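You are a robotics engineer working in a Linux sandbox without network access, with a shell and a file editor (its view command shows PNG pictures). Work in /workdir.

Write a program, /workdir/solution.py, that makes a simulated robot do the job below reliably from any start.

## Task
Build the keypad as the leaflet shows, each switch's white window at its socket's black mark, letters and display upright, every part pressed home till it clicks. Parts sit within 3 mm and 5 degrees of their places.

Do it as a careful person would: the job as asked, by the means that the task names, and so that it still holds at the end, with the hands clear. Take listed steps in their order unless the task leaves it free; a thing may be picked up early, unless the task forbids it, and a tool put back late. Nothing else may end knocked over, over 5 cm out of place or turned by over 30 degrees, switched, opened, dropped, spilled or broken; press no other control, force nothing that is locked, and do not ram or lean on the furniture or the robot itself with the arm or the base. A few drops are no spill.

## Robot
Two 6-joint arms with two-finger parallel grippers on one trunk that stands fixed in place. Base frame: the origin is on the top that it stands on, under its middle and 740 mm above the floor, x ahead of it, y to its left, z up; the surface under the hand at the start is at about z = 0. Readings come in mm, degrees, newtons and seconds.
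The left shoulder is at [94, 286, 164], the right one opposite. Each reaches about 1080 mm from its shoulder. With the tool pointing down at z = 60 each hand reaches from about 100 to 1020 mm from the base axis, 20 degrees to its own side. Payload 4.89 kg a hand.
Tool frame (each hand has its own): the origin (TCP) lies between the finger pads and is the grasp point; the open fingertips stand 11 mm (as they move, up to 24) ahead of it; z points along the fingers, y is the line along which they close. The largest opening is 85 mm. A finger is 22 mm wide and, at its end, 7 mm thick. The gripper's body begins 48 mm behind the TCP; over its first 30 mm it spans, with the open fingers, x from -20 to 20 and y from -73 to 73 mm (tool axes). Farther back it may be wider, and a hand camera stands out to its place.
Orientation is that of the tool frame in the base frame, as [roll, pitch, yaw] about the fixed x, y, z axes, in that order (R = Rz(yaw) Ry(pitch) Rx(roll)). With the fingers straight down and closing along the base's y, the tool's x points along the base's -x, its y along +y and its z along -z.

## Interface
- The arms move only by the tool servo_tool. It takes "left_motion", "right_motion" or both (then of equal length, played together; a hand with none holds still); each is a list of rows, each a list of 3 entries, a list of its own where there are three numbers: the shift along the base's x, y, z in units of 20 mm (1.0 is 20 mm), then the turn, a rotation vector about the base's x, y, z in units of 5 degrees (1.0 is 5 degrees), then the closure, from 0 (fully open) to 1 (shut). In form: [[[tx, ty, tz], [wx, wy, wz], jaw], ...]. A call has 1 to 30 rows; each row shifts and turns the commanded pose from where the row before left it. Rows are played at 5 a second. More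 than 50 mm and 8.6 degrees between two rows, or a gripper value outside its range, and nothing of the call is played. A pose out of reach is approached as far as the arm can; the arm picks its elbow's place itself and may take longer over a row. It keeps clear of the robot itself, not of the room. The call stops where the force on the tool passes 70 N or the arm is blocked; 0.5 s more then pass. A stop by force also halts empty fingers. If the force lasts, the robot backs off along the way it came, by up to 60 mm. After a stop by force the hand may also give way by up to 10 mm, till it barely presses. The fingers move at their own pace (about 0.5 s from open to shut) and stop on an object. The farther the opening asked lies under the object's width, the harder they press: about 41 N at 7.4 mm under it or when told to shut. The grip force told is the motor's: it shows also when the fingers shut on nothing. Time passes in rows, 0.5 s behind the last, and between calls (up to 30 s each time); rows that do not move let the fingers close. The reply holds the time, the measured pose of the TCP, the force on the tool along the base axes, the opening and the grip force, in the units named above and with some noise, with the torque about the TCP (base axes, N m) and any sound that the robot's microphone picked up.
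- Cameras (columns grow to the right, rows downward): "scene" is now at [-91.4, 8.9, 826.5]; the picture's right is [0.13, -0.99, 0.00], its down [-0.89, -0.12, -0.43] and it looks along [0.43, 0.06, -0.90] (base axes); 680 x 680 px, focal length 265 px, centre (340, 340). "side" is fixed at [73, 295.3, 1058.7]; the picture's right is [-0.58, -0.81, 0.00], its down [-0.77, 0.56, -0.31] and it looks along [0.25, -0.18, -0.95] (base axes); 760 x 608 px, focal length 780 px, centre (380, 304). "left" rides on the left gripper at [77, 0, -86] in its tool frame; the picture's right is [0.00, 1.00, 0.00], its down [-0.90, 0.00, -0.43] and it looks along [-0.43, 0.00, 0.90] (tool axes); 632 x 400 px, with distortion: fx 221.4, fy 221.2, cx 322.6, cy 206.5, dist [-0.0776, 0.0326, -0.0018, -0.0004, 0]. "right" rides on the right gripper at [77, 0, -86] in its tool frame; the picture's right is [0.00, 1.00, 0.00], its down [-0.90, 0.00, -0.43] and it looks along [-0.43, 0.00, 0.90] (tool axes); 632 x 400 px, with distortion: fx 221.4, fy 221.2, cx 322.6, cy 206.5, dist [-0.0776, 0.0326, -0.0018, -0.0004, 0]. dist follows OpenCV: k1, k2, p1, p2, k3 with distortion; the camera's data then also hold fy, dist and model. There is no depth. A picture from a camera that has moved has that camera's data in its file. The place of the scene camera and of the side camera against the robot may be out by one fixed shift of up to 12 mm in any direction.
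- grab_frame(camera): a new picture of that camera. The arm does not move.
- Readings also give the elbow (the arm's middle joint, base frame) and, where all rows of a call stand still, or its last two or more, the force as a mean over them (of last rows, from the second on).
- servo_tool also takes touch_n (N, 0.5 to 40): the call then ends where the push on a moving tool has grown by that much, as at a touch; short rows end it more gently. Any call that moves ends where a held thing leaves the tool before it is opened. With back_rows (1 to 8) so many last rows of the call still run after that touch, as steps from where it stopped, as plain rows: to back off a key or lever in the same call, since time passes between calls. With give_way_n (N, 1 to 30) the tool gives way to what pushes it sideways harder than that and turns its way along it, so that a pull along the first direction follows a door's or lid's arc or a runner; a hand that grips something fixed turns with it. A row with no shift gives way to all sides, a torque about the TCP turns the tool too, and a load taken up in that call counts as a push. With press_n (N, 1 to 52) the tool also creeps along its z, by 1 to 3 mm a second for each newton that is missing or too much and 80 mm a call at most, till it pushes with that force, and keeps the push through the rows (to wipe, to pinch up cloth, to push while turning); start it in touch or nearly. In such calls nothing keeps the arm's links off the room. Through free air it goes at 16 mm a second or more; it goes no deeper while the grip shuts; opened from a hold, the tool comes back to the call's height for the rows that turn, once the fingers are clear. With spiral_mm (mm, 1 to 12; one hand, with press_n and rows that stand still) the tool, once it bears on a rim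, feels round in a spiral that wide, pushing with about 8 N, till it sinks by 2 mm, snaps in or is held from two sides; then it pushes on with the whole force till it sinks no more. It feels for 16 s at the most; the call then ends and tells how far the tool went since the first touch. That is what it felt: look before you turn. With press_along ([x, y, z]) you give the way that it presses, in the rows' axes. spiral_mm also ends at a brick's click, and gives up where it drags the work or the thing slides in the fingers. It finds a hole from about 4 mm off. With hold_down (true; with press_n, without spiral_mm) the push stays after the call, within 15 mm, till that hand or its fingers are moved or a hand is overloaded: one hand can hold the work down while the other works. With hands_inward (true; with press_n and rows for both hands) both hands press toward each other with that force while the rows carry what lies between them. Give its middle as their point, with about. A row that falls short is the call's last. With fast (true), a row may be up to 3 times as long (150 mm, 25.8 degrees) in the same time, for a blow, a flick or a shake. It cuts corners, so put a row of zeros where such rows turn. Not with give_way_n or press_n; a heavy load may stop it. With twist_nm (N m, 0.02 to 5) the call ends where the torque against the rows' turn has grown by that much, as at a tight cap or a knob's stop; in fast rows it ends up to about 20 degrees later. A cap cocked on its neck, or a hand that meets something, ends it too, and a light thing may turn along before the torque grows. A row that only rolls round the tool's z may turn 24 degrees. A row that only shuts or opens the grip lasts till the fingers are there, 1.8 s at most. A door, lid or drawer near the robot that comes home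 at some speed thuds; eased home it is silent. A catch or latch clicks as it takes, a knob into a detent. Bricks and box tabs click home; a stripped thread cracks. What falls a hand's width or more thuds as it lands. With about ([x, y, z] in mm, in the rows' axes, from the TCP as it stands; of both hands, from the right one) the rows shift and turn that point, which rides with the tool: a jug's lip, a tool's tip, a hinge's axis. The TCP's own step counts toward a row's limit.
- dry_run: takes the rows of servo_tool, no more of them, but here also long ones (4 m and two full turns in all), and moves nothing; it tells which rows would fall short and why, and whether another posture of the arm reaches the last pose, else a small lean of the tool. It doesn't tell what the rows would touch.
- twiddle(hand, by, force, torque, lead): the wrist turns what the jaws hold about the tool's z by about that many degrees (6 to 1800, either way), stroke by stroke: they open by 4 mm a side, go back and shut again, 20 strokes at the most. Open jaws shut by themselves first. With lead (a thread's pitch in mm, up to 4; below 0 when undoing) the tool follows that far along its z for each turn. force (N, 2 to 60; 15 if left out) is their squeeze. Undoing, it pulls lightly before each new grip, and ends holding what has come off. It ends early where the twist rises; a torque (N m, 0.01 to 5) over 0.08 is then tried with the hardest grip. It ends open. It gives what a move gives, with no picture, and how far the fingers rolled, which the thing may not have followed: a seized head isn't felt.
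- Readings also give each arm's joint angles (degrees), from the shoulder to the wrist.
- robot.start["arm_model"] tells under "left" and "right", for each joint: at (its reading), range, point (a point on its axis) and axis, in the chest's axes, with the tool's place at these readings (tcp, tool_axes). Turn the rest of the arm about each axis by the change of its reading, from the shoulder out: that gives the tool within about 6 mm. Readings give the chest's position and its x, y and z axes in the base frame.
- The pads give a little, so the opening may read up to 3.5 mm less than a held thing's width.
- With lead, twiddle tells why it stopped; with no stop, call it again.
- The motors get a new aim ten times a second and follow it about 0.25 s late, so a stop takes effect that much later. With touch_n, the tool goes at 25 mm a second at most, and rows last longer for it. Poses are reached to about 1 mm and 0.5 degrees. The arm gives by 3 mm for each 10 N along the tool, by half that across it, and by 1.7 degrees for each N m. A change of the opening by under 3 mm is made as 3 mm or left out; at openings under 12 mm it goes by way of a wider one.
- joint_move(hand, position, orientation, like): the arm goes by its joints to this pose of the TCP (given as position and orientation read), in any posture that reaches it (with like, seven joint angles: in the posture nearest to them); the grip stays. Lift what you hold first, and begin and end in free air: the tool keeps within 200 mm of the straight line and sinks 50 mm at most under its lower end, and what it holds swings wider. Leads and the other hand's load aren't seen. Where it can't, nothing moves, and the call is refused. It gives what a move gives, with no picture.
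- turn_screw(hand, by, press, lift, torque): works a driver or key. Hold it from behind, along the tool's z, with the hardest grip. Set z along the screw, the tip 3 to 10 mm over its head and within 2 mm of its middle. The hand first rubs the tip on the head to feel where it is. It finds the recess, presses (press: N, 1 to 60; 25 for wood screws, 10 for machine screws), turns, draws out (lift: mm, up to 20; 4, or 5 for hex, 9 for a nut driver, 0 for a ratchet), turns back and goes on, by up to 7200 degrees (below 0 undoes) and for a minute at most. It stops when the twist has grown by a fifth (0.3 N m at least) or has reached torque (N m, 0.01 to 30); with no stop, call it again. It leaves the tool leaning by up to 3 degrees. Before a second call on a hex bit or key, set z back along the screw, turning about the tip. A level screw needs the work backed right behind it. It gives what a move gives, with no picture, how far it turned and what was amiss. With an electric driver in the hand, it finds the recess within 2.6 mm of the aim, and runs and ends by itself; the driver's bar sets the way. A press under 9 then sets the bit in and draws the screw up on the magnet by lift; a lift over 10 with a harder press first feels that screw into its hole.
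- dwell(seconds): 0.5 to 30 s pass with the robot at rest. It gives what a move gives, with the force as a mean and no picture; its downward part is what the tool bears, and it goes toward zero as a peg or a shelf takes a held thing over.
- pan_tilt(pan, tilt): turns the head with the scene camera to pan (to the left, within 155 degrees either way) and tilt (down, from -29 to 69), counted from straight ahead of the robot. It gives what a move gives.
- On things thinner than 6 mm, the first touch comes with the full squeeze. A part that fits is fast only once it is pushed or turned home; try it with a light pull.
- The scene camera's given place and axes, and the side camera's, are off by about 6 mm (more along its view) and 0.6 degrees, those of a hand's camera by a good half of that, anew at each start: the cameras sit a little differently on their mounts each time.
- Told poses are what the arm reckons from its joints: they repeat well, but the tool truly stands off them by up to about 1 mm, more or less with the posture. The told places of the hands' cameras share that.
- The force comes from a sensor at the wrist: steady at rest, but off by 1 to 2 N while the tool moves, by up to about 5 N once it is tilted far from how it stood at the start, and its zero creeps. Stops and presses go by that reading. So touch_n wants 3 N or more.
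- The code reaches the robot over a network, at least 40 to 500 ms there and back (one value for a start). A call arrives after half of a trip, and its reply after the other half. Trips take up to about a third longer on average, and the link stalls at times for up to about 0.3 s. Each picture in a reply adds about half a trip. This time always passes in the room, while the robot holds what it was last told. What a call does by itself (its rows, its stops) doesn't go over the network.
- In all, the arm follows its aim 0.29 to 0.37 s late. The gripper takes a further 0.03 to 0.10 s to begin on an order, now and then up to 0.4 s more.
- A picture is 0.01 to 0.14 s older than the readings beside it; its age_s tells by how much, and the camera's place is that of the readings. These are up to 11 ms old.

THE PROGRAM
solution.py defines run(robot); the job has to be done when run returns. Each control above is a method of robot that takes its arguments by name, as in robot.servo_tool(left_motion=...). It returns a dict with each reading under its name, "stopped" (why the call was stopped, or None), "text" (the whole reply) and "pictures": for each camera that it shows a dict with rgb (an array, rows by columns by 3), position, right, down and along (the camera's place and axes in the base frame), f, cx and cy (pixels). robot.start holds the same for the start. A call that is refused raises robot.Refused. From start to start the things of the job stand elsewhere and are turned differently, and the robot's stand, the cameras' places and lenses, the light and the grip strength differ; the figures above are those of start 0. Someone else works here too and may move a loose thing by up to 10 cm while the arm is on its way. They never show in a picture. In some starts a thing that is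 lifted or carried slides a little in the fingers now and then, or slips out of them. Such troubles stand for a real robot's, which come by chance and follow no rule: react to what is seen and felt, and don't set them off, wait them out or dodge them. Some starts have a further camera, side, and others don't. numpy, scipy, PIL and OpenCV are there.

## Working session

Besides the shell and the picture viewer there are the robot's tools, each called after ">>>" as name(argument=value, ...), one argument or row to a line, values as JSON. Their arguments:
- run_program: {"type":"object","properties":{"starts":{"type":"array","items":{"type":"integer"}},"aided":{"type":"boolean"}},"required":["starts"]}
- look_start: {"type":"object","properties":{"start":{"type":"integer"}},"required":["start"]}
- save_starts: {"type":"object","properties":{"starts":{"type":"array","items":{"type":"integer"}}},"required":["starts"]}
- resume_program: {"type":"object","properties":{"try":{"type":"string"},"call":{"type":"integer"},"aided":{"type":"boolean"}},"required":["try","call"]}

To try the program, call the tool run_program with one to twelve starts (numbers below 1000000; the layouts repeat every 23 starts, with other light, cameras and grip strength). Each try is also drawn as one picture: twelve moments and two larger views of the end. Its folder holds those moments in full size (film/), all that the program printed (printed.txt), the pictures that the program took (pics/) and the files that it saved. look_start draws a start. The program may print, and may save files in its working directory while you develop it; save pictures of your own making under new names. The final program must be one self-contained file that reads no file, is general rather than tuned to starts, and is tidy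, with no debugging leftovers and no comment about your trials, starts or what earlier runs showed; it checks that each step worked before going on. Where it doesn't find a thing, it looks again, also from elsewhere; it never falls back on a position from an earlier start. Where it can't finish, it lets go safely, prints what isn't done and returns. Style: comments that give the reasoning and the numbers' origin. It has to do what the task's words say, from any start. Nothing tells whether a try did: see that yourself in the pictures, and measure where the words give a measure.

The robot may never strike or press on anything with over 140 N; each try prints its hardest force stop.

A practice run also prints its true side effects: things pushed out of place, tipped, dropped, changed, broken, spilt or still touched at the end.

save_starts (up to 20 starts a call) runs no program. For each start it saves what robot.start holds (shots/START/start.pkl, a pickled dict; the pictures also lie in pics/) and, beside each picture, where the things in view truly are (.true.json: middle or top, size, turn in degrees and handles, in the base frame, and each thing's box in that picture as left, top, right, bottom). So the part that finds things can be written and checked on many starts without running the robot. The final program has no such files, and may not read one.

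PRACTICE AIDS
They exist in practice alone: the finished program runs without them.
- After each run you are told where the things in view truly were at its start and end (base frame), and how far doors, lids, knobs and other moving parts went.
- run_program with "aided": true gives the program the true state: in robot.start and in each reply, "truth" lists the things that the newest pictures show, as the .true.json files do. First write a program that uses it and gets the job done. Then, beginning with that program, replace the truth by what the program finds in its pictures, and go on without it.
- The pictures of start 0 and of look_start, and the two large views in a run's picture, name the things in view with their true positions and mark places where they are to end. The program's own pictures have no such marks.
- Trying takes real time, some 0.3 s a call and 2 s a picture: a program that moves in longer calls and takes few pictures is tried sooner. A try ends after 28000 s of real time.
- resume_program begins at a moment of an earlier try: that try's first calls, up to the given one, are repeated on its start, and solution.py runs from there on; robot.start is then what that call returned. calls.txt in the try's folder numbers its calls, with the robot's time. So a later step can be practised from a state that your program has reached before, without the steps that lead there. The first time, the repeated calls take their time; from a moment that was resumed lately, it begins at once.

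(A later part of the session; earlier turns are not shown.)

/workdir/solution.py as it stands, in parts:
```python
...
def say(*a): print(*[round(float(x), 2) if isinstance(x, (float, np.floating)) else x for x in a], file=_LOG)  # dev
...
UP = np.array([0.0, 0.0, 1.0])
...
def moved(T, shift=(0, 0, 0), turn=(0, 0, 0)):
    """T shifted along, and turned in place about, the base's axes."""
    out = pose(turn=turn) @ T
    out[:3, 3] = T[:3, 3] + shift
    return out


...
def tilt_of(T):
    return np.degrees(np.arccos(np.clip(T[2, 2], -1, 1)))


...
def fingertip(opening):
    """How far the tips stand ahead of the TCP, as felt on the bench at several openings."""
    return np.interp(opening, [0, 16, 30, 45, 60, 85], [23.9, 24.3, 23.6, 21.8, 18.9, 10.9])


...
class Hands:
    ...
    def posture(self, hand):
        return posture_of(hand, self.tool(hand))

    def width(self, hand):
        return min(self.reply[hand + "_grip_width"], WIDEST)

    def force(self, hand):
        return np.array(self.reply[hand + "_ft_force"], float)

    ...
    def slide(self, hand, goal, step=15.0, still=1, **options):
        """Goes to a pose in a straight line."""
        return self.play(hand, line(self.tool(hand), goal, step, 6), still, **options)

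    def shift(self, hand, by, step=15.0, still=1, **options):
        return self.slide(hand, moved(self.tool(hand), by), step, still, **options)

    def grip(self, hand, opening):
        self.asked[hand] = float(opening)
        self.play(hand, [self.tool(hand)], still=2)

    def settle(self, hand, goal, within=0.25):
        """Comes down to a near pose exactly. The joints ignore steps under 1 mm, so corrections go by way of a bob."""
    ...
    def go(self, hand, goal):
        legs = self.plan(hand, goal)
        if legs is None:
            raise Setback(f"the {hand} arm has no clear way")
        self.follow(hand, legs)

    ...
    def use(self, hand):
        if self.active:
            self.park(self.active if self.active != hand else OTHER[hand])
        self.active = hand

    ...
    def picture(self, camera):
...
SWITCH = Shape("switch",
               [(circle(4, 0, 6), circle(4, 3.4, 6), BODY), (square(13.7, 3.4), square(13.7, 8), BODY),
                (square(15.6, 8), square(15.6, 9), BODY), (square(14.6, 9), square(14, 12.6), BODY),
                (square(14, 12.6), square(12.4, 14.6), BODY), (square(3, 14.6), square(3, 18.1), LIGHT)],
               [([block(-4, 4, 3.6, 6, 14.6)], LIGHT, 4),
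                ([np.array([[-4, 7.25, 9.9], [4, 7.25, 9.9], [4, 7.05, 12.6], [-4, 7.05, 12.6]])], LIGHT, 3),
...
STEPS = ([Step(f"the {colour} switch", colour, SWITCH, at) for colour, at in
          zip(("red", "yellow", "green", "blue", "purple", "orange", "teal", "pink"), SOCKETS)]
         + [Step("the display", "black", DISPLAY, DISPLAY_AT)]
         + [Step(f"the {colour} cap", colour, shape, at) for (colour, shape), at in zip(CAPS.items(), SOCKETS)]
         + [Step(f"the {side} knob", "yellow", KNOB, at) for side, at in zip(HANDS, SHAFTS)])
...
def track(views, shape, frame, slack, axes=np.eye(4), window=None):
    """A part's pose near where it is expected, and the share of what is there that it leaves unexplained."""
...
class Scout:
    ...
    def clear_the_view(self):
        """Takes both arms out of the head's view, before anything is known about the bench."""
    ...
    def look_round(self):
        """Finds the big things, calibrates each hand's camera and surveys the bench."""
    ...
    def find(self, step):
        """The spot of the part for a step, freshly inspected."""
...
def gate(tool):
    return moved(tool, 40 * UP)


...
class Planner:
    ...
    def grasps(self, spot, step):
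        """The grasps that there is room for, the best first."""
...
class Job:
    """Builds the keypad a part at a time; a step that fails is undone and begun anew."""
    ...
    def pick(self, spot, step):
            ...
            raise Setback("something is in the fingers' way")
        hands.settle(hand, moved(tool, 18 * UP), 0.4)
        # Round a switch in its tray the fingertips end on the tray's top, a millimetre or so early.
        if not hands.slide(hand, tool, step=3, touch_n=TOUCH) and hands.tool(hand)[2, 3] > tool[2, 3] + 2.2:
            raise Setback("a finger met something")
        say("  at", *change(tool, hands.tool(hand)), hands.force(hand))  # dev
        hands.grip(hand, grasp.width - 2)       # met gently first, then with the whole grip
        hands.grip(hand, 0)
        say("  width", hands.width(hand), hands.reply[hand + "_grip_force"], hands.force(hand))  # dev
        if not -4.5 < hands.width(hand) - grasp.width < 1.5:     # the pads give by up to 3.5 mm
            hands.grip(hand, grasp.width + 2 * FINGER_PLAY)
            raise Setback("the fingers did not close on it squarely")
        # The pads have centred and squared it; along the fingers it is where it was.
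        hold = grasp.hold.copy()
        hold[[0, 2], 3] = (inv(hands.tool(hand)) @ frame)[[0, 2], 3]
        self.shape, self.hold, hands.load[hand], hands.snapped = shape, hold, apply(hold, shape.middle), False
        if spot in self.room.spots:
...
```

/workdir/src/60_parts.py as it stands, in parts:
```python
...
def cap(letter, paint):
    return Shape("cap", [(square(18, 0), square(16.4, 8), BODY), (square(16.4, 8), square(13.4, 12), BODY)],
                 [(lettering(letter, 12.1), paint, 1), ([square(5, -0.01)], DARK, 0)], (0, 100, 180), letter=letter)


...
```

```bash
cd /workdir; for f in runs/021_start*/log.txt; do grep -n "squarely" $f | cut -d: -f1 | while read n; do echo "--- $f"; sed -n "$((n-9)),$((n+7))p" $f | grep -v "  pic " | cut -c1-130; done; done; grep -c RESULT2 runs/019*/log.txt runs/02*/log.txt | tr '\n' ' '; grep -B12 "passed its limit" runs/019_start49/log.txt | cut -c1-140
```

```text
--- runs/021_start100/log.txt
== the blue switch t 483.2
  seen blue switch [241.4 214.5  -0.6] yaw -66.07 tilt 1.1 un 0.03 lead 2.74 size 16.55
  grasp left [ 20. 241.  32.   0.  90. 134.] width 15.6 rest None
  pre [-0.1 -0.3  0. ] [0.  0.  0.3] un 0.03
  at [-0.2  0.4  0. ] [-0.1 -0.1  0. ] [-0.4 -0.4 -0.3]
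  width 0.0 27.3 [-0.4 -0.2 -0.2]
SETBACK the fingers did not close on it squarely
== the blue switch t 521.8
   gone blue [241.4 214.3   9.1]
  seen blue switch [170.3 165.1   0.8] yaw -115.7 tilt 32.07 un 0.04 lead 4.87 size 16.63
--- runs/021_start109/log.txt
  seen yellow switch [201.4 321.3   1.8] yaw 82.82 tilt 36.01 un 0.11 lead 0.31 size 16.71
  grasp right [  69.  747.   31.    0.   90. -111.] width 19.74 rest 36.01
  pre [ 1.8 -0.2  0. ] [ 0.  -0.   5.8] un 0.11
  at [ 0.4  0.1 -0.3] [ 0.1  0.1 -0.2] [-0.5  0.   0.2]
      ! 217 ['stopped in row 3 (right hand): the held thing left the tool; the commanded pose is now the measured one']
    stop: stopped in row 3 (right hand): the held thing left the tool; the commanded pose is now the measured one []
  width 15.2 39.8 [-0.7 -0.6  3.1]
SETBACK the fingers did not close on it squarely
== the yellow switch t 479.7
  seen yellow switch [205.7 322.8   0.8] yaw 99.89 tilt 29.89 un 0.07 lead 0.04 size 16.77
  seen yellow switch [205.8 322.8   0.9] yaw 100.0 tilt 30.11 un 0.08 lead 0.47 size 16.8
  grasp left [-10. 184.  30.  13.  94. 163.] width 20.03 rest 30.11
--- runs/021_start109/log.txt
  seen yellow switch [205.7 322.8   0.8] yaw 99.89 tilt 29.89 un 0.07 lead 0.04 size 16.77
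  seen yellow switch [205.8 322.8   0.9] yaw 100.0 tilt 30.11 un 0.08 lead 0.47 size 16.8
  grasp left [-10. 184.  30.  13.  94. 163.] width 20.03 rest 30.11
  pre [-0.1 -0.5  0. ] [ 0.  -0.   3.3] un 0.1
  at [0.4 0.6 2.7] [ 0.2 -0.1  0.2] [-0.1  0.2  0.6]
  width 15.2 39.4 [0.1 0.1 1.4]
SETBACK the fingers did not close on it squarely
== the yellow switch t 566.3
  seen yellow switch [202.3 324.    1.2] yaw 93.73 tilt 27.57 un 0.08 lead 0.07 size 16.74
  seen yellow switch [202.2 323.8   1. ] yaw 92.02 tilt 30.26 un 0.08 lead 0.41 size 16.76
  grasp right [ 65. 761.  31.   6.  77.  67.] width 16.9 rest 30.26
--- runs/021_start70/log.txt
== the blue cap t 1195.8
  seen blue cap [ 309.9 -284.3   -0.5] yaw -164.77 tilt 0.65 un 0.03 lead 2.28 size 18.44
  grasp right [  0. 248.  27.  -0.  90. -15.] width 18.0 rest None
  pre [ 0.1 -0.2  0. ] [0.  0.  0.6] un 0.02
  at [-0.   0.2 -0.2] [ 0.2  0.2 -0.2] [ 0.3 -0.2 -0.2]
  width 0.0 29.7 [0.1 0.3 0.1]
SETBACK the fingers did not close on it squarely
== the blue cap t 1251.4
   gone blue [ 310.  -284.3    6.1]
--- runs/021_start80/log.txt
    dry run: 6 right hand would fall short: row 5, 6 (row 5: the arm would meet the robot's body; short by 4.0 mm and 2.0 degrees;
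    dry run: 6 right hand would fall short: row 5, 6 (row 5: the arm would meet the robot's body; short by 5.0 mm and 3.0 degrees;
    dry run: 17 right hand would fall short: row 17 (row 17: the arm would meet the robot's body; short by 38.0 mm and 0.0 degrees
    dry run: 17 right hand would fall short: row 17 (row 17: the arm would meet the robot's body; short by 24.0 mm and 0.0 degrees
  grasp right [  3. 279.  26.  47. 108. -16.] width 22.05 rest 0.0
  pre [0.3 0.2 0. ] [ 0.   0.  -0.8] un 0.05
  at [-0.2  0.5  0. ] [-0.1 -0.3 -0.2] [-1.9  2.4  2.6]
  width 17.3 41.1 [-1.5  2.   3. ]
SETBACK the fingers did not close on it squarely
== the yellow cap t 1104.9
  seen yellow cap [ 150.4 -364.6    0.1] yaw 40.21 tilt 3.28 un 0.02 lead 0.3 size 19.8
    dry run: 8 right hand would fall short: row 7 (row 7: the arm would meet the robot's body; short by 8.0 mm and 5.0 degrees; an
    dry run: 9 right hand would fall short: row 8 (row 8: the arm would meet the robot's body; short by 8.0 mm and 2.0 degrees; an
    dry run: 9 right hand would fall short: row 8 (row 8: the arm would meet the robot's body; short by 7.0 mm and 6.0 degrees; an
runs/019_start46/log.txt:1 runs/019_start49/log.txt:0 runs/019_start51/log.txt:0 runs/020_start70/log.txt:1 runs/020_start71/log.txt:1 runs/020_start73/log.txt:1 runs/020_start78/log.txt:0 runs/020_start79/log.txt:0 runs/020_start80/log.txt:0 runs/020_start82/log.txt:0 runs/020_start83/log.txt:0 runs/021_start100/log.txt:5 runs/021_start104/log.txt:2 runs/021_start107/log.txt:1 runs/021_start108/log.txt:1 runs/021_start109/log.txt:0 runs/021_start70/log.txt:3 runs/021_start71/log.txt:5 runs/021_start79/log.txt:1 runs/021_start80/log.txt:4 runs/021_start82/log.txt:0 runs/021_start98/log.txt:1 runs/021_start99/log.txt:1   hold [ 1.  -0.3  0.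 ] [0. 0. 0.] un 0.02
  down [ 0.7 -0.   0.4] [ 0.1 -0.3  0.1] [ 0.1 -0.5 -0.4] stopped in row 8 (right hand): the force on the tool changed by as much as was ask
== the pink cap t 1023.5
  pic 121 right call 635
  pic 122 right call 639
  seen pink cap [ 352.3 -349.9   -0.9] yaw -60.81 tilt 0.34 un 0.06 lead 0.24 size 18.11
  pic 123 right call 645
  seen pink cap [ 352.4 -349.7   -0.6] yaw -60.16 tilt 0.2 un 0.07 lead 0.29 size 18.93
  grasp right [ -13.  270.   27.    0.   90. -133.] width 18.0 rest None
  pic 124 right call 650
  pre [ 0.2 -0.2  0. ] [ 0.   0.  -0.5] un 0.04
  at [-0.2  0.3 -0.7] [-0.   0.   0.1] [-0.1 -0.6 -0.5]
    stop: stopped in row 1 (right hand): the force on the tool passed its limit at 70 N (the readings are from after the stop); the commande
```

```bash
cd /workdir; grep -n "" runs/021_start82/log.txt | sed -n 75,200p | grep -v "  pic \|hold" | cut -c1-130
```

```text
78:   case 0.07 -0.14 0.05 0.0 share 1.0
79:  touch [0.2 0.1 1. ] [-0.1 -0.1 -0.1] [0.  0.3 1.6]
80:  tried [0. 0.] [ 0.1 -0.2] h 1.04
81:    push [ 0.2  0.  -0.1] [-1.1  0.9  4.9] 14.5 False
82:    push [ 0.2  0.  -0.2] [-3.   1.7 10.8] 14.5 False
83:      ! 186 ['heard: snap']
84:    push [ 0.1  0.1 -1.1] [-2.   2.8 13.3] 14.5 True
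85:  RESULT True True
87:  after 0.53
88:== the green switch t 344.3
91:  seen green switch [440.7 442.9   8.9] yaw -171.73 tilt 99.62 un 0.04 lead 2.03 size 18.36
92:  grasp left [-25. 356.  29.  -0.  90.  73.] width 15.75 rest 99.62
94:  pre [ 0.7 -0.5  0. ] [ 0.  -0.   0.7] un 0.04
95:  at [ 0.1 -0.1 -0. ] [ 0.1 -0.1 -0.2] [0.1 0.3 1. ]
96:  width 15.7 44.6 [-0.8  0.5  0.9]
103:  down [ 0.2  0.  -0.3] [ 0.2  0.  -0.1] [0.3 0.8 1.3] stopped in row 12 (left hand): the force on the tool changed by as much
104:== the green switch t 402.2
107:  seen green switch [368.1 446.1   8.7] yaw 119.43 tilt 98.38 un 0.07 lead 0.7 size 17.66
108:  grasp left [-30. 288.  29.  -0.  90.  -1.] width 15.83 rest 98.38
110:  pre [-0.5 -0.7  0. ] [-0.  -0.  -1.3] un 0.06
111:  at [-0.2  0.1  0.6] [ 0.4 -0.   0.2] [0.2 0.3 0.8]
112:  width 15.7 45.0 [-0.5  0.2  0.8]
119:  down [0.2 0.2 0. ] [-0.  -0.1  0.1] [-0.2  1.1  1.3] stopped in row 11 (left hand): the force on the tool changed by as much
120:== the green switch t 462.4
123:  seen green switch [367.8 445.5   9.3] yaw 121.75 tilt 100.18 un 0.06 lead 0.85 size 17.95
124:  grasp left [-30. 287.  29.  -0.  90.   1.] width 15.66 rest 100.18
126:  pre [-0.5 -0.5  0. ] [-0.   0.  -0.5] un 0.06
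127:  at [ 0.6  0.3 -0.4] [-0.1  0.  -0.2] [0.  0.7 0.9]
128:  width 15.7 45.2 [0.2 0.5 0.7]
135:  down [ 0.  -0.4 -0.2] [-0.1 -0.  -0. ] [-0.2  1.4  1. ] stopped in row 12 (left hand): the force on the tool changed by as m
136:== the green switch t 517.5
139:  seen green switch [367.7 445.5   9. ] yaw 120.44 tilt 100.78 un 0.06 lead 0.83 size 17.84
140:  grasp left [-30. 287.  29.  -0.  90.  -0.] width 15.81 rest 100.78
142:  pre [-0.1 -0.8  0. ] [ 0.  -0.  -1.2] un 0.06
143:  at [-0.  -0.1 -0.3] [-0.2  0.1 -0. ] [-0.2  0.5  1. ]
144:  width 15.7 44.9 [-0.2  0.3  1. ]
151:  down [ 0.6  0.3 -0.2] [-0.1  0.2 -0. ] [0.  0.6 1. ] stopped in row 11 (left hand): the force on the tool changed by as much
152:== the green switch t 566.8
155:  seen green switch [368.4 445.9   8.7] yaw 121.06 tilt 98.71 un 0.06 lead 0.91 size 17.83
156:  grasp left [-30. 288.  29.  -0.  90.   1.] width 15.72 rest 98.71
158:  pre [-0.1 -0.7  0. ] [-0.  -0.  -0.5] un 0.07
159:  at [0.1 0.3 0.2] [ 0.3 -0.3 -0. ] [-0.3  0.9  1. ]
160:  width 15.7 44.8 [-0.1  0.6  1.1]
167:  down [ 0.2  0.1 -0.3] [-0.2 -0.3 -0. ] [0.  0.9 1.2] stopped in row 12 (left hand): the force on the tool changed by as much
168:== the green switch t 618.6
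171:  seen green switch [367.9 445.3   9.1] yaw 120.06 tilt 99.98 un 0.06 lead 0.9 size 17.86
172:  grasp left [-30. 287.  29.  -0.  90.  -1.] width 15.94 rest 99.98
174:  pre [-0.5 -0.1  0. ] [-0.   0.  -1.7] un 0.07
175:  at [-0.1 -0.3 -0.1] [ 0.1 -0.2  0.2] [-0.4  0.9  1.4]
176:  width 15.7 44.5 [-0.3  0.8  1. ]
183:  down [ 0.5  0.2 -0.4] [ 0.1 -0.1  0.2] [-0.1  0.1  1. ] stopped in row 12 (left hand): the force on the tool changed by as m
184:== the green switch t 674.6
187:  seen green switch [368.7 445.4   9.1] yaw 122.37 tilt 99.86 un 0.06 lead 0.89 size 17.91
188:  grasp left [-30. 288.  29.  -0.  90.   2.] width 15.86 rest 99.86
190:  pre [-0.2 -0.2  0. ] [ 0.  -0.  -1.1] un 0.07
191:  at [ 0.5  0.5 -0. ] [ 0.1 -0.   0.1] [-0.1  0.3  1.2]
192:  width 15.7 44.9 [-0.2  0.6  1.2]
199:  down [0.2 0.2 0. ] [ 0.1 -0.  -0.1] [-0.6  0.6  1.5] stopped in row 12 (left hand): the force on the tool changed by as much
200:== the green switch t 731.7
```

```bash
cd /workdir; cat src/10_geometry.py src/20_arm.py
```

```text
import itertools
from collections import Counter, namedtuple

import cv2
import numpy as np
from numpy.linalg import inv, norm
from scipy.ndimage import gaussian_filter1d, map_coordinates
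from scipy.optimize import least_squares
from scipy.spatial.transform import Rotation

HANDS = ("left", "right")
OTHER = {"left": "right", "right": "left"}
UP = np.array([0.0, 0.0, 1.0])


class Setback(Exception):
    """A step did not work and may be tried again; the text says what was found."""


class DeadEnd(Exception):
    """The job cannot go on."""


# ---------------------------------------------------------------------- geometry
# Lengths are in mm, angles in degrees, and poses are 4 x 4 matrices.

def pose(at=(0, 0, 0), turn=(0, 0, 0)):
    """The pose at a point, turned by a rotation vector."""
    T = np.eye(4)
    T[:3, :3] = cv2.Rodrigues(np.radians(np.array(turn, float)))[0]
    T[:3, 3] = at
    return T


def level(x, y, z, yaw):
    return pose((x, y, z), (0, 0, yaw))


def apply(T, points):
    return np.asarray(points, float) @ T[:3, :3].T + T[:3, 3]


def moved(T, shift=(0, 0, 0), turn=(0, 0, 0)):
    """T shifted along, and turned in place about, the base's axes."""
    out = pose(turn=turn) @ T
    out[:3, 3] = T[:3, 3] + shift
    return out


def change(start, end):
    """The shift and the turn that moved() needs to get from one pose to another."""
    turn = Rotation.from_matrix(end[:3, :3] @ start[:3, :3].T).as_rotvec(degrees=True)
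    return end[:3, 3] - start[:3, 3], turn


def line(start, end, stride, twist):
    """Evenly spaced poses after start, up to end, at most stride mm and twist degrees apart."""
    shift, turn = change(start, end)
    count = int(max(norm(shift) / stride, norm(turn) / twist)) + 1
    return [moved(start, shift * k / count, turn * k / count) for k in range(1, count + 1)]


def yaw_of(T):
    return np.degrees(np.arctan2(T[1, 0], T[0, 0]))


def tilt_of(T):
    return np.degrees(np.arccos(np.clip(T[2, 2], -1, 1)))


def wrapped(angle):
    return (angle + 180) % 360 - 180


class Box:
    """A box grown by a radius, which also serves as a rod or a ball.

    The arm is to stay gap away from it.
    """

    def __init__(self, frame, half, radius=0.0, gap=3.0):
        self.frame, self.half = frame, np.array(half, float)
        self.radius, self.gap = radius, gap

    @classmethod
    def rod(cls, start, end, radius, gap=3.0):
        along = np.subtract(end, start)
        axis = np.cross(UP, along)
        angle = np.degrees(np.arctan2(norm(axis), along[2]))
        frame = pose(np.add(start, end) / 2, axis / (norm(axis) + 1e-9) * angle)
        return cls(frame, (0, 0, norm(along) / 2), radius, gap)

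    def local(self, points):
        return (points - self.frame[:3, 3]) @ self.frame[:3, :3]

    def distance(self, points):
        """From its surface to each point; negative inside."""
        beyond = np.abs(self.local(points)) - self.half
        return norm(np.maximum(beyond, 0), axis=-1) + np.minimum(beyond.max(-1), 0) - self.radius

    def hides(self, eye, points):
        """Whether it lies between the eye and each point."""
        start = self.local(eye)
        way = self.local(points) - start + 1e-9
        reach = self.half + self.radius
        low, high = (-reach - start) / way, (reach - start) / way
        enter, leave = np.minimum(low, high).max(-1), np.maximum(low, high).min(-1)
        crossed = (enter < leave) & (leave > 0) & (enter < 1)
        if self.radius and crossed.any():      # its corners are round: try along the crossing
            steps = np.linspace(np.maximum(enter[crossed], 0), np.minimum(leave[crossed], 1), 9)
            passed = eye + steps[..., None] * (points[crossed] - eye)
            crossed[crossed] = self.distance(passed).min(0) < 0
        return crossed


# ------------------------------------------------------------------------ an arm
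# Sizes and joint ranges are the right arm's in robot.start["arm_model"]; the left one is its
# mirror image. A posture is six numbers: the base joint's angle, the wrist's distance ahead of
# the base axis, the TCP's height, the wrist's pitch and the last two joint angles. A straight
# line between two postures swings round the base at an even height and never winds a joint up.

MIRROR = {"right": np.array([1.0, 1, 1]), "left": np.array([1.0, -1, 1])}
SHOULDER = np.array([60.0, -420, 164])
UPPER_ARM, FOREARM, WRIST_ASIDE, WRIST_AHEAD, WRIST_TO_TCP = 425.0, 392.0, 134.0, 100.0, 242.0
JOINT_LOW = np.array([-170, -95, 2, -66, -170, -175]) + 2
JOINT_HIGH = np.array([170, 112, 164, 273, 170, 175]) - 2
POSTURE_MM = np.array([8, 1, 1, 4, 4, 2])      # rough travel of the hand for a unit of each number

WIDEST = 85.0
FINGER_HALF = 11.0                              # half a finger's width
FINGERS_DOWN = pose(turn=(0, 180, 0))
LENS = np.array([76.8, 0, -86.15])              # the hand camera in the tool frame, as the robot tells it
CAMERA = pose(LENS, (0, -25.48, 0)) @ level(0, 0, 0, 90)


def fingertip(opening):
    """How far the tips stand ahead of the TCP, as felt on the bench at several openings."""
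    return np.interp(opening, [0, 16, 30, 45, 60, 85], [23.9, 24.3, 23.6, 21.8, 18.9, 10.9])


def posture_of(hand, tool):
    """The posture that puts the TCP at a pose. Skeleton tells whether the arm can take it."""
    m = MIRROR[hand]
    x_axis, z_axis = tool[:3, 0] * m, tool[:3, 2] * m
    wrist = tool[:3, 3] * m - WRIST_TO_TCP * z_axis - SHOULDER
    ahead = np.sqrt(max(wrist[0] ** 2 + wrist[1] ** 2 - WRIST_ASIDE ** 2, 0))
    swing = np.arctan2(wrist[1], wrist[0]) - np.arctan2(WRIST_ASIDE, ahead)
    out = np.array([np.cos(swing), np.sin(swing), 0])
    pitch = np.arctan2(-z_axis @ out, -z_axis[2])
    link = np.cos(pitch) * out - np.sin(pitch) * UP
    bend = np.arccos(np.clip(z_axis @ np.cross(UP, out), -1, 1))
    roll = np.arctan2(-x_axis @ np.cross(z_axis, link), -x_axis @ link)
    return np.array([wrapped(np.degrees(swing)), ahead, tool[2, 3], *np.degrees([pitch, bend, roll])])


class Skeleton:
    """Where an arm's links are in each of a list of postures."""

    def __init__(self, hand, postures):
        postures = np.atleast_2d(postures)
        swing, _, _, pitch, bend, roll = np.radians(postures).T[..., None]
        out = np.cos(swing) * [1, 0, 0] + np.sin(swing) * [0, 1, 0]
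        aside = np.cross(UP, out)
        link = np.cos(pitch) * out - np.sin(pitch) * UP
        z_axis = np.cross(aside, link) * np.sin(bend) + aside * np.cos(bend)
        x_axis = -link * np.cos(roll) - np.cross(z_axis, link) * np.sin(roll)
        rise = postures[:, 2:3] - WRIST_TO_TCP * z_axis[:, 2:] - SHOULDER[2]
        wrist = SHOULDER + postures[:, 1:2] * out + WRIST_ASIDE * aside + rise * UP
        span_out = postures[:, 1:2] - WRIST_AHEAD * np.cos(pitch)
        span_up = rise + WRIST_AHEAD * np.sin(pitch)
        elbow_cos = (span_out ** 2 + span_up ** 2 - UPPER_ARM ** 2 - FOREARM ** 2) / (2 * UPPER_ARM * FOREARM)
        fold = np.arccos(np.clip(elbow_cos, -1, 1))
        lean = np.arctan2(span_out, span_up) - np.arctan2(FOREARM * np.sin(fold), UPPER_ARM + FOREARM * elbow_cos)
        joints = np.degrees(np.hstack([swing, lean, fold, lean + fold - pitch, bend, roll]))
        # An arm that is almost straight, or a wrist near its singular line, moves badly.
        self.possible = (np.all((joints > JOINT_LOW) & (joints < JOINT_HIGH), axis=1) & (joints[:, 2] > 14)
                         & (np.abs(joints[:, 4] - 90) < 65) & (postures[:, 1] > 40))

        m = MIRROR[hand]
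        self.tools = np.tile(np.eye(4), (len(postures), 1, 1))
        self.tools[:, :3] = np.stack([x_axis * m, np.cross(z_axis * m, x_axis * m), z_axis * m,
                                      (wrist + WRIST_TO_TCP * z_axis) * m], axis=-1)
        # Links as rods (start, end, radius), with radii measured in pictures of the arm.
        shoulder = SHOULDER + 0 * out
        elbow = shoulder + UPPER_ARM * (np.sin(lean) * out + np.cos(lean) * UP)
        knee = wrist - WRIST_AHEAD * link
        forearm_end = knee - 127 * aside
        self.trunk, self.outer = ([(a * m, b * m, r) for a, b, r in rods] for rods in (
            [(shoulder - 164 * UP, shoulder - 134 * UP, 72), (shoulder - 134 * UP, shoulder + 15 * UP, 62),
             (shoulder, shoulder + 155 * aside, 62), (shoulder + 138 * aside, elbow + 138 * aside, 58)],
            [(elbow + 138 * aside, elbow, 62), (elbow, forearm_end, 48), (forearm_end, knee + 20 * aside, 42),
             (knee - 20 * link, wrist, 42)]))

    def in_base(self, points):
        """Points of the tool frame, for every posture."""
        return np.einsum("nij,kj->nki", self.tools[:, :3, :3], points) + self.tools[:, None, :3, 3]


def hand_rods(opening):
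    """The gripper as rods in the tool frame, as the other hand's camera shows it."""
    tip, half = fingertip(opening), opening / 2
    rods = [((0, 0, -125), (0, 0, -280), 42), ((0, -12, -75), (0, 12, -75), 28),        # body, palm
            ((82, 0, -100), (40, 0, -118), 18), ((-47, 0, -92), (-47, 0, -108), 18)]    # camera, plug
    for side in (-1, 1):
        knuckle, joint = (0, side * (43 + opening / 7), -74), (0, side * (half + 16), tip - 52)
        rods += [(joint, knuckle, 20), ((-7, side * (half + 6), tip - 22), (7, side * (half + 6), tip - 22), 7)]
        rods += [((x, side * (half + 3.5), tip - 3), (x, side * (half + 3.5), tip - 36), 3.6) for x in (-8, 0, 8)]
    return [(np.array(a, float), np.array(b, float), r) for a, b, r in rods]


def balls_along(start, end, radius):
    """Centres of balls that fill a rod, or the same rod in several postures."""
    count = int(np.max(norm(end - start, axis=-1)) / max(0.9 * radius, 8)) + 2
    return np.linspace(start, end, count, axis=-2)


def arm_boxes(hand, posture, opening, gap=45.0):
    """An arm at rest, as an obstacle. The robot itself keeps some 35 mm between its arms."""
    bones = Skeleton(hand, posture)
    links = [Box.rod(a[0], b[0], r, gap) for a, b, r in bones.trunk + bones.outer]
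    return links + [Box.rod(*apply(bones.tools[0], [a, b]), r, gap) for a, b, r in hand_rods(opening)]


# The head's mast: foot, bracket and the leaning pole, as the hand cameras show them.
MAST = [Box(pose((0, 0, 20)), (0, 0, 20), 49, gap=14), Box(pose((-24, 0, 96)), (96, 25, 9), gap=10),
        Box.rod((-8, 0, 105), (-160, 0, 770), 22, gap=25)]
SELF_GAP = 23.0          # what dry_run wants between a hand and its own base, shoulder or upper arm


def clearance(hand, postures, opening, boxes, floor, load=None):
    """For each posture, how much room the arm has beyond what it must keep; negative if too little.

    The hand is to stay over the height floor. load is the middle of a held part, in the tool frame.
    """
    bones = Skeleton(hand, postures)
    rods = hand_rods(opening) + ([] if load is None else [(load, load, 14)])
    groups = [(bones.in_base(balls_along(a, b, r)), r) for a, b, r in rods]
    groups += [(balls_along(a, b, r), r) for a, b, r in bones.outer[::-1]]
    centres = np.concatenate([g for g, _ in groups], axis=1)
    radii = np.concatenate([np.full(g.shape[1], r) for g, r in groups])
    room = (centres[..., 2] - radii).min(1) - floor
    for box in boxes:
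        room = np.minimum(room, (box.distance(centres) - radii).min(1) - box.gap)
    free = sum(g.shape[1] for g, _ in groups[:len(rods) + 1])     # the hand and the wrist's last link
    for start, end, radius in bones.trunk:
        along, offsets = (end - start)[:, None], centres[:, :free] - start[:, None]
        share = np.clip((offsets * along).sum(-1) / (along ** 2).sum(-1), 0, 1)
        apart = norm(offsets - share[..., None] * along, axis=-1) - radii[:free] - radius
        room = np.minimum(room, apart.min(1) - SELF_GAP)
    return np.where(bones.possible, room, -1000.0)
```

```bash
cd /workdir; cat > dev/exp_grip.py <<'E'

def _build(self):
    hands, scout = self.hands, self.scout
    scout.clear_the_view(); scout.look_round()
    rng = np.random.default_rng(1); done = 0
    for step in STEPS[:8]:
        scout.last_seen = None
        spot = scout.find(step)
        if tilt_of(spot.frame) > 5 or spot.frame[2, 3] > 2: continue
        grasp = next(self.planner.grasps(spot, step))
        if grasp.rest is not None: continue
        hand, tool = grasp.hand, spot.frame @ inv(grasp.hold)
        hands.use(hand); hands.go(hand, gate(tool)); hands.grip(hand, 24.6)
        view = hands.picture(hand)
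        frame, un = track([view], SWITCH, spot.frame, (1.5, 1.5, 0, 0, 0, 3))
        tool = frame @ inv(grasp.hold)
        hands.settle(hand, moved(tool, 18 * UP), 0.4)
        hands.slide(hand, moved(tool, -4 * UP), step=3)
        hands.slide(hand, moved(tool, -12 * UP), step=1, touch_n=4)
        z0 = hands.tool(hand)[2, 3]
        say("BENCH", hand, "tip z by reading", z0 - fingertip(24.6), hands.force(hand), hands.posture(hand).round())
        hands.shift(hand, -2 * UP); z1 = hands.tool(hand)[2, 3]
        say("BENCH2", z1 - fingertip(24.6), hands.force(hand))
        for h in [5, 6, 7, 7.5, 8, 8.5, 9, 9.5, 10, 10.5, 11, 12][::1 if done % 2 else -1]:
            goal = tool.copy(); goal[2, 3] = z1 - fingertip(24.6) + fingertip(15) + h
            hands.slide(hand, moved(goal, 4 * UP), step=3)
            hands.settle(hand, goal, 0.15)
            f0 = hands.force(hand); zz = hands.tool(hand)[2, 3]
            hands.grip(hand, 13.6); w1 = hands.width(hand); s1 = hands.reply["stopped"]; g1 = hands.reply[hand + "_grip_force"]
            hands.grip(hand, 0); s2 = hands.reply["stopped"]
            say("GRIP h", zz - goal[2, 3] + h, "w", w1, g1, hands.width(hand), "dz", hands.tool(hand)[2, 3] - zz, "f", hands.force(hand) - f0, str(s1)[-110:-70], str(s2)[-110:-70])
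            if hands.width(hand) < 8: break
            zz = hands.tool(hand)[2, 3]
            hands.shift(hand, -8 * UP, step=2)
            say("   PRESS dz", hands.tool(hand)[2, 3] - zz, "f", hands.force(hand) - f0, hands.width(hand), str(hands.reply["stopped"])[:100])
            hands.shift(hand, 0.4 * (hands.force(hand) - f0)[2] * UP)
            hands.grip(hand, 24.6)
        hands.grip(hand, 24.6); hands.shift(hand, 45 * UP, step=8)
        done += 1
        if done == 4: break
Job.build = _build
E
cat src/*.py dev/wrap.py dev/exp_grip.py > solution.py
```

```text
(no output)
```

>>> run_program(
  starts=[99,108],
  aided=true,
)

```text
start 99: the program ran to its end; ended at 927 s after 455 calls; force stops 1, the hardest at 117 N; side effects: none; picture: runs/022_start99/film.png
truly, at the start (base frame, mm): keypad case middle [227.0, 90.0, 18.0], turned -11.0 degrees; key switch middle [423.0, 208.0, 9.0], turned 127.0 degrees; key switch middle [473.0, 422.0, 9.0], turned -162.0 degrees; key switch middle [198.0, 236.0, 9.0], turned 8.0 degrees; key switch middle [345.0, 190.0, 9.0], turned 84.0 degrees; key switch middle [294.0, 283.0, 15.0], turned -88.0 degrees; key switch middle [462.0, 309.0, 9.0], turned -32.0 degrees; score display middle [586.0, -152.0, 6.0], turned -52.0 degrees; tall keycap middle [357.0, -93.0, 6.0], turned -33.0 degrees; tall keycap middle [371.0, -240.0, 6.0], turned -135.0 degrees; tall keycap middle [488.0, -200.0, 6.0], turned 60.0 degrees; tall keycap middle [129.0, -107.0, 6.0], turned -36.0 degrees; tall keycap middle [287.0, -129.0, 6.0], turned 107.0 degrees; tall keycap middle [496.0, 138.0, 6.0], turned -174.0 degrees; tall keycap middle [279.0, -299.0, 6.0], turned 97.0 degrees; tall keycap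 middle [369.0, -29.0, 6.0], turned -143.0 degrees
truly, at the end (base frame, mm): keypad case middle [227.0, 90.0, 18.0], turned -11.0 degrees; key switch middle [423.0, 207.0, 8.0], turned 128.0 degrees; key switch middle [164.0, 305.0, 9.0], turned -10.0 degrees; key switch middle [470.0, 432.0, 8.0], turned -163.0 degrees; key switch middle [196.0, 245.0, 8.0], turned 9.0 degrees; key switch middle [108.0, 289.0, 9.0], turned 103.0 degrees; key switch middle [345.0, 196.0, 8.0], turned 86.0 degrees; key switch middle [294.0, 283.0, 15.0], turned -88.0 degrees; key switch middle [462.0, 309.0, 9.0], turned -32.0 degrees; score display middle [586.0, -152.0, 6.0], turned -52.0 degrees; tall keycap middle [357.0, -93.0, 6.0], turned -33.0 degrees; tall keycap middle [371.0, -240.0, 6.0], turned -135.0 degrees; tall keycap middle [488.0, -200.0, 6.0], turned 60.0 degrees; tall keycap middle [129.0, -107.0, 6.0], turned -36.0 degrees; tall keycap middle [287.0, -129.0, 6.0], turned 107.0 degrees; tall keycap middle [496.0, 138.0, 6.0], turned -174.0 degrees
Not fitted: the red switch, the yellow switch, the green switch, the blue switch, the purple switch, the orange switch, the teal switch, the pink switch, the display, the blue cap, the white cap, the pink cap, the yellow cap, the green cap, the red cap, the orange cap, the purple cap, the left knob, the right knob.

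start 108: the program ran to its end; ended at 924 s after 414 calls; force stops 0; side effects: none; picture: runs/022_start108/film.png
truly, at the start (base frame, mm): keypad case middle [189.0, 114.0, 18.0], turned 177.0 degrees; key switch middle [323.0, 331.0, 15.0], turned -64.0 degrees; key switch middle [179.0, 219.0, 9.0], turned 115.0 degrees; key switch middle [253.0, 380.0, 8.0], turned -18.0 degrees; key switch middle [14.0, 169.0, 9.0], turned 155.0 degrees; key switch middle [291.0, 504.0, 9.0], turned 140.0 degrees; key switch middle [240.0, 202.0, 9.0], turned 49.0 degrees; key switch middle [122.0, 241.0, 9.0], turned 90.0 degrees; key switch middle [266.0, 243.0, 9.0], turned -131.0 degrees; score display middle [264.0, -226.0, 6.0], turned 159.0 degrees; tall keycap middle [265.0, -131.0, 6.0], turned -19.0 degrees; tall keycap middle [173.0, -42.0, 6.0], turned 24.0 degrees; tall keycap middle [144.0, -118.0, 6.0], turned 20.0 degrees; tall keycap middle [166.0, -263.0, 6.0], turned -89.0 degrees; tall keycap middle [383.0, -42.0, 6.0], turned -161.0 degrees; tall keycap middle [256.0, -347.0, 6.0], turned 25.0 degrees
truly, at the end (base frame, mm): keypad case middle [189.0, 114.0, 18.0], turned 177.0 degrees; key switch middle [323.0, 331.0, 15.0], turned -64.0 degrees; key switch middle [183.0, 221.0, 8.0], turned 115.0 degrees; key switch middle [253.0, 380.0, 8.0], turned -18.0 degrees; key switch middle [11.0, 158.0, 8.0], turned 155.0 degrees; key switch middle [291.0, 504.0, 9.0], turned 140.0 degrees; key switch middle [241.0, 200.0, 8.0], turned 49.0 degrees; key switch middle [130.0, 245.0, 8.0], turned 91.0 degrees; key switch middle [266.0, 243.0, 9.0], turned -131.0 degrees; score display middle [264.0, -226.0, 6.0], turned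 159.0 degrees; tall keycap middle [265.0, -131.0, 6.0], turned -19.0 degrees; tall keycap middle [173.0, -42.0, 6.0], turned 24.0 degrees; tall keycap middle [144.0, -118.0, 6.0], turned 20.0 degrees; tall keycap middle [166.0, -263.0, 6.0], turned -89.0 degrees; tall keycap middle [383.0, -42.0, 6.0], turned -161.0 degrees; tall keycap middle [256.0, -347.0, 6.0], turned 25.0 degrees
Not fitted: the red switch, the yellow switch, the green switch, the blue switch, the purple switch, the orange switch, the teal switch, the pink switch, the display, the blue cap, the white cap, the pink cap, the yellow cap, the green cap, the red cap, the orange cap, the purple cap, the left knob, the right knob.
```

```bash
cd /workdir; for s in 99 108; do echo "## $s"; grep "BENCH\|GRIP\|PRESS\|stop:" runs/022_start$s/log.txt | cut -c1-170; done
```

```text
## 99
BENCH left tip z by reading -0.07 [ 0.  -0.6  0.6] [ 11. 396.  24.  -0.  90. -41.]
BENCH2 -0.17 [-1.2 -0.3  5.4]
GRIP h 11.89 w 13.1 0.3 2.9 dz 3.5 f [-1.1 -0.7  8.2]  
BENCH left tip z by reading -0.08 [ 0.6 -0.2  0.6] [-19. 387.  24.  -0.  90.  -2.]
BENCH2 -0.08 [-1.  -0.7  5.5]
GRIP h 5.09 w 15.7 16.1 15.7 dz 0.1 f [ 0.1 -0.5  0. ]  
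   PRESS dz 0.0 f [-5.8 -2.  22.2] 15.7 None
GRIP h 5.89 w 15.7 17.1 15.7 dz 0.2 f [0.  0.  0.2]  
   PRESS dz -0.1 f [-5.8 -1.5 22.6] 15.7 None
    stop: stopped in row 3 (left hand): the held thing left the tool; the commanded pose is now the measured one []
GRIP h 6.59 w 14.4 2.5 14.4 dz 0.4 f [-0.4  0.3  0. ] stopped in row 3 (left hand): th 
   PRESS dz -0.1 f [-6.1 -0.8 22. ] 14.4 None
GRIP h 7.49 w 14.4 3.8 14.4 dz 0.2 f [-0.3  0.2  0.3]  
   PRESS dz 0.0 f [-5.4 -2.  22.2] 14.4 None
GRIP h 7.89 w 14.4 4.5 14.4 dz 0.2 f [ 0.3  0.2 -0.1]  
   PRESS dz 0.0 f [-5.5 -1.6 22.6] 14.4 None
GRIP h 8.39 w 14.4 3.7 14.4 dz 0.1 f [ 0.1 -0.3  0.2]  
   PRESS dz 0.0 f [-6.  -2.4 22.4] 14.4 None
GRIP h 8.89 w 14.4 3.9 14.4 dz 0.1 f [-0.1 -0.1  0.4]  
   PRESS dz 0.0 f [-6.1 -1.9 22.6] 14.4 None
GRIP h 9.49 w 14.4 3.8 14.4 dz 0.1 f [-0.1  0.  -0.1]  
   PRESS dz 0.0 f [-6.  -1.9 22.2] 14.4 None
GRIP h 10.19 w 14.1 0.4 14.1 dz 0.0 f [ 0.2 -0.3  0.2]  
   PRESS dz 0.0 f [-5.4 -1.8 22.6] 14.1 None
GRIP h 10.49 w 14.1 0.1 14.1 dz 0.0 f [-0.5  0.4  0.4]  
   PRESS dz -0.1 f [-6.1 -1.2 19.7] 14.1 None
GRIP h 10.89 w 14.1 0.1 0.0 dz 3.0 f [-0.7 -2.2  8.6]  
BENCH right tip z by reading -0.72 [-0.4 -0.1  0.1] [ 66. 656.  23.  -0.  90.  59.]
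BENCH2 -0.72 [-1.  -1.   4.2]
    stop: stopped in row 1 (right hand): the force on the tool passed its limit at 117 N (the readings are from after the stop); the commanded pose is now the measured on
GRIP h 11.8 w 13.1 0.1 0.0 dz 4.0 f [0.1 1.7 4.6]  l passed its limit at 117 N (the reading
    stop: None ["left hand out of reach, approached as far as the arm can: row 20 (row 20: the arm would meet the robot's body; short by 4.0 mm and 1.0 degrees)"]
BENCH left tip z by reading 0.1 [ 0.4 -0.1  0.4] [ 17. 341.  24.   0.  90. 101.]
BENCH2 0.1 [-1.1  0.1  5.9]
GRIP h 5.99 w 15.7 16.8 15.7 dz 0.1 f [0.2 0.1 0. ]  
   PRESS dz -0.1 f [-5.9  2.2 23.9] 15.7 None
GRIP h 6.29 w 15.7 17.2 15.7 dz 0.1 f [0.  0.2 0. ]  
   PRESS dz 0.1 f [-5.7  2.1 23.4] 15.7 None
GRIP h 6.89 w 15.2 18.2 15.2 dz 0.1 f [0.  0.2 0.8]  
   PRESS dz -0.1 f [-5.1  2.4 23.8] 15.2 None
GRIP h 7.09 w 15.7 17.2 15.7 dz -0.1 f [ 0.2 -0.3 -0.2]  
   PRESS dz -0.1 f [-6.   1.7 23.2] 15.7 None
GRIP h 8.3 w 15.7 17.6 15.7 dz 0.0 f [ 0.  -0.4 -0.1]  
   PRESS dz -0.1 f [-2.7  1.1 22.3] 15.7 None
GRIP h 7.9 w 15.7 17.5 15.7 dz 0.0 f [0.6 0.2 0.1]  
   PRESS dz -0.1 f [-5.3  1.5 23.8] 15.7 None
GRIP h 8.9 w 15.7 17.0 15.7 dz -0.1 f [-0.2  0.2 -0.4]  
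   PRESS dz -0.3 f [-4.8  0.4 22.2] 15.7 None
GRIP h 9.8 w 15.7 17.4 15.7 dz 0.1 f [ 0.   0.  -0.1]  
   PRESS dz -0.3 f [-5.5  0.  22.5] 15.7 None
GRIP h 9.7 w 15.7 16.2 15.7 dz 0.0 f [ 0.4 -0.1  0.4]  
   PRESS dz -0.2 f [-4.8  0.4 23.1] 15.7 None
    stop: stopped in row 3 (left hand): the held thing left the tool; the commanded pose is now the measured one []
GRIP h 10.7 w 15.2 4.4 14.7 dz -0.1 f [ 0.2 -0.3 -0.1] stopped in row 3 (left hand): th 
   PRESS dz 0.0 f [-5.   1.7 23.1] 14.7 None
GRIP h 11.0 w 14.7 3.5 14.4 dz 0.1 f [0.1 0.4 0. ]  
   PRESS dz -0.2 f [-5.7  1.7 23.8] 14.4 None
GRIP h 12.0 w 14.4 3.6 14.4 dz -0.1 f [0.5 0.3 0.2]  
   PRESS dz -0.1 f [-4.2  1.9 22.9] 14.4 None
## 108
BENCH right tip z by reading -0.31 [-0.5  0.2  1.3] [ 68. 637.  24.  -0.  90. -45.]
BENCH2 -0.31 [-0.9 -0.7  5.5]
GRIP h 11.39 w 13.2 0.0 0.0 dz 3.7 f [-0.5 -0.7  8.6]  
BENCH left tip z by reading 0.18 [ 0.7 -0.4  0.8] [ 69. 215.  24.  -0.  90.  44.]
BENCH2 0.18 [0.1 0.7 3.9]
GRIP h 5.29 w 15.6 21.2 15.6 dz 0.0 f [ 0.3  0.2 -0.2]  
   PRESS dz 0.0 f [-2.1  8.1 27. ] 15.6 None
GRIP h 5.59 w 15.6 16.2 15.6 dz 0.0 f [-0.2  0.   0.2]  
   PRESS dz 0.0 f [-2.3  7.2 27.2] 15.6 None
    stop: stopped in row 3 (left hand): the held thing left the tool; the commanded pose is now the measured one []
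GRIP h 6.79 w 14.4 40.0 14.4 dz 0.4 f [-0.3  0.1 -0.1] stopped in row 3 (left hand): th 
   PRESS dz -0.2 f [-2.2  7.2 26. ] 14.4 None
GRIP h 7.8 w 14.4 3.7 14.4 dz 0.1 f [-0.3 -0.2  0.3]  
   PRESS dz 0.0 f [-2.3  7.3 26.4] 14.4 None
GRIP h 8.09 w 14.4 4.1 14.4 dz 0.0 f [ 0.2 -0.1  0.5]  
   PRESS dz 0.0 f [-2.1  7.6 26.7] 14.4 None
GRIP h 8.7 w 14.4 3.8 14.4 dz 0.0 f [-0.1 -0.1  0.8]  
   PRESS dz 0.0 f [-2.1  7.8 26.9] 14.4 None
GRIP h 8.59 w 14.4 3.3 14.4 dz 0.1 f [ 0.  -0.2  0.4]  
   PRESS dz 0.0 f [-2.2  7.7 26.3] 14.4 None
GRIP h 8.8 w 14.4 3.7 14.4 dz 0.1 f [ 0.2  0.1 -0.3]  
   PRESS dz -0.1 f [-2.4  7.8 26.3] 14.4 None
GRIP h 9.59 w 14.4 3.6 14.4 dz 0.1 f [ 0.5  0.3 -0.1]  
   PRESS dz -0.1 f [-1.8  7.9 26.2] 14.4 None
GRIP h 10.7 w 14.0 0.6 14.0 dz -0.6 f [-0.2 -0.1  0.1]  
   PRESS dz -0.2 f [-2.   6.  22.4] 14.0 None
GRIP h 10.7 w 13.6 0.0 3.2 dz 4.1 f [-1.6 -2.4  9.9]  
BENCH left tip z by reading 0.19 [0.5 0.  0.1] [ 22. 248.  24.  -0.  90.  70.]
BENCH2 0.09 [0.  0.2 5.7]
GRIP h 12.49 w 14.0 0.1 0.0 dz 2.8 f [-2.4  2.9  9.3]  
BENCH right tip z by reading -0.59 [-0.8 -0.4  1.5] [ 73. 654.  23.   0.  90. -17.]
BENCH2 -0.59 [-0.8 -2.   5.5]
GRIP h 5.29 w 15.6 20.5 15.6 dz -0.1 f [ 0.2  0.2 -0.1]  
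   PRESS dz 0.0 f [-1.  -5.3 18.2] 15.6 None
GRIP h 5.79 w 15.6 16.3 15.6 dz 0.0 f [-0.1 -0.1  0. ]  
   PRESS dz 0.0 f [-1.  -5.2 18.1] 15.6 None
GRIP h 7.29 w 14.4 3.6 14.4 dz 0.4 f [-0.6 -0.4  0.1]  
   PRESS dz 0.0 f [-1.7 -5.2 18.4] 14.4 None
GRIP h 6.89 w 15.2 20.8 15.2 dz 0.0 f [-0.1 -0.3  0.6]  
   PRESS dz 0.0 f [-1.2 -4.9 18.5] 15.2 None
GRIP h 8.39 w 14.0 0.8 13.2 dz 1.1 f [ 0.7 -0.3  4.1]  
   PRESS dz 0.0 f [-0.9 -5.3 21.1] 13.2 None
GRIP h 8.09 w 14.0 1.6 13.2 dz 1.0 f [ 1.6 -0.9  3. ]  
   PRESS dz 0.0 f [-1.5 -5.6 20.7] 13.2 None
GRIP h 8.8 w 15.2 20.2 2.4 dz 7.4 f [-0.4 -0.3 14.8]  
```

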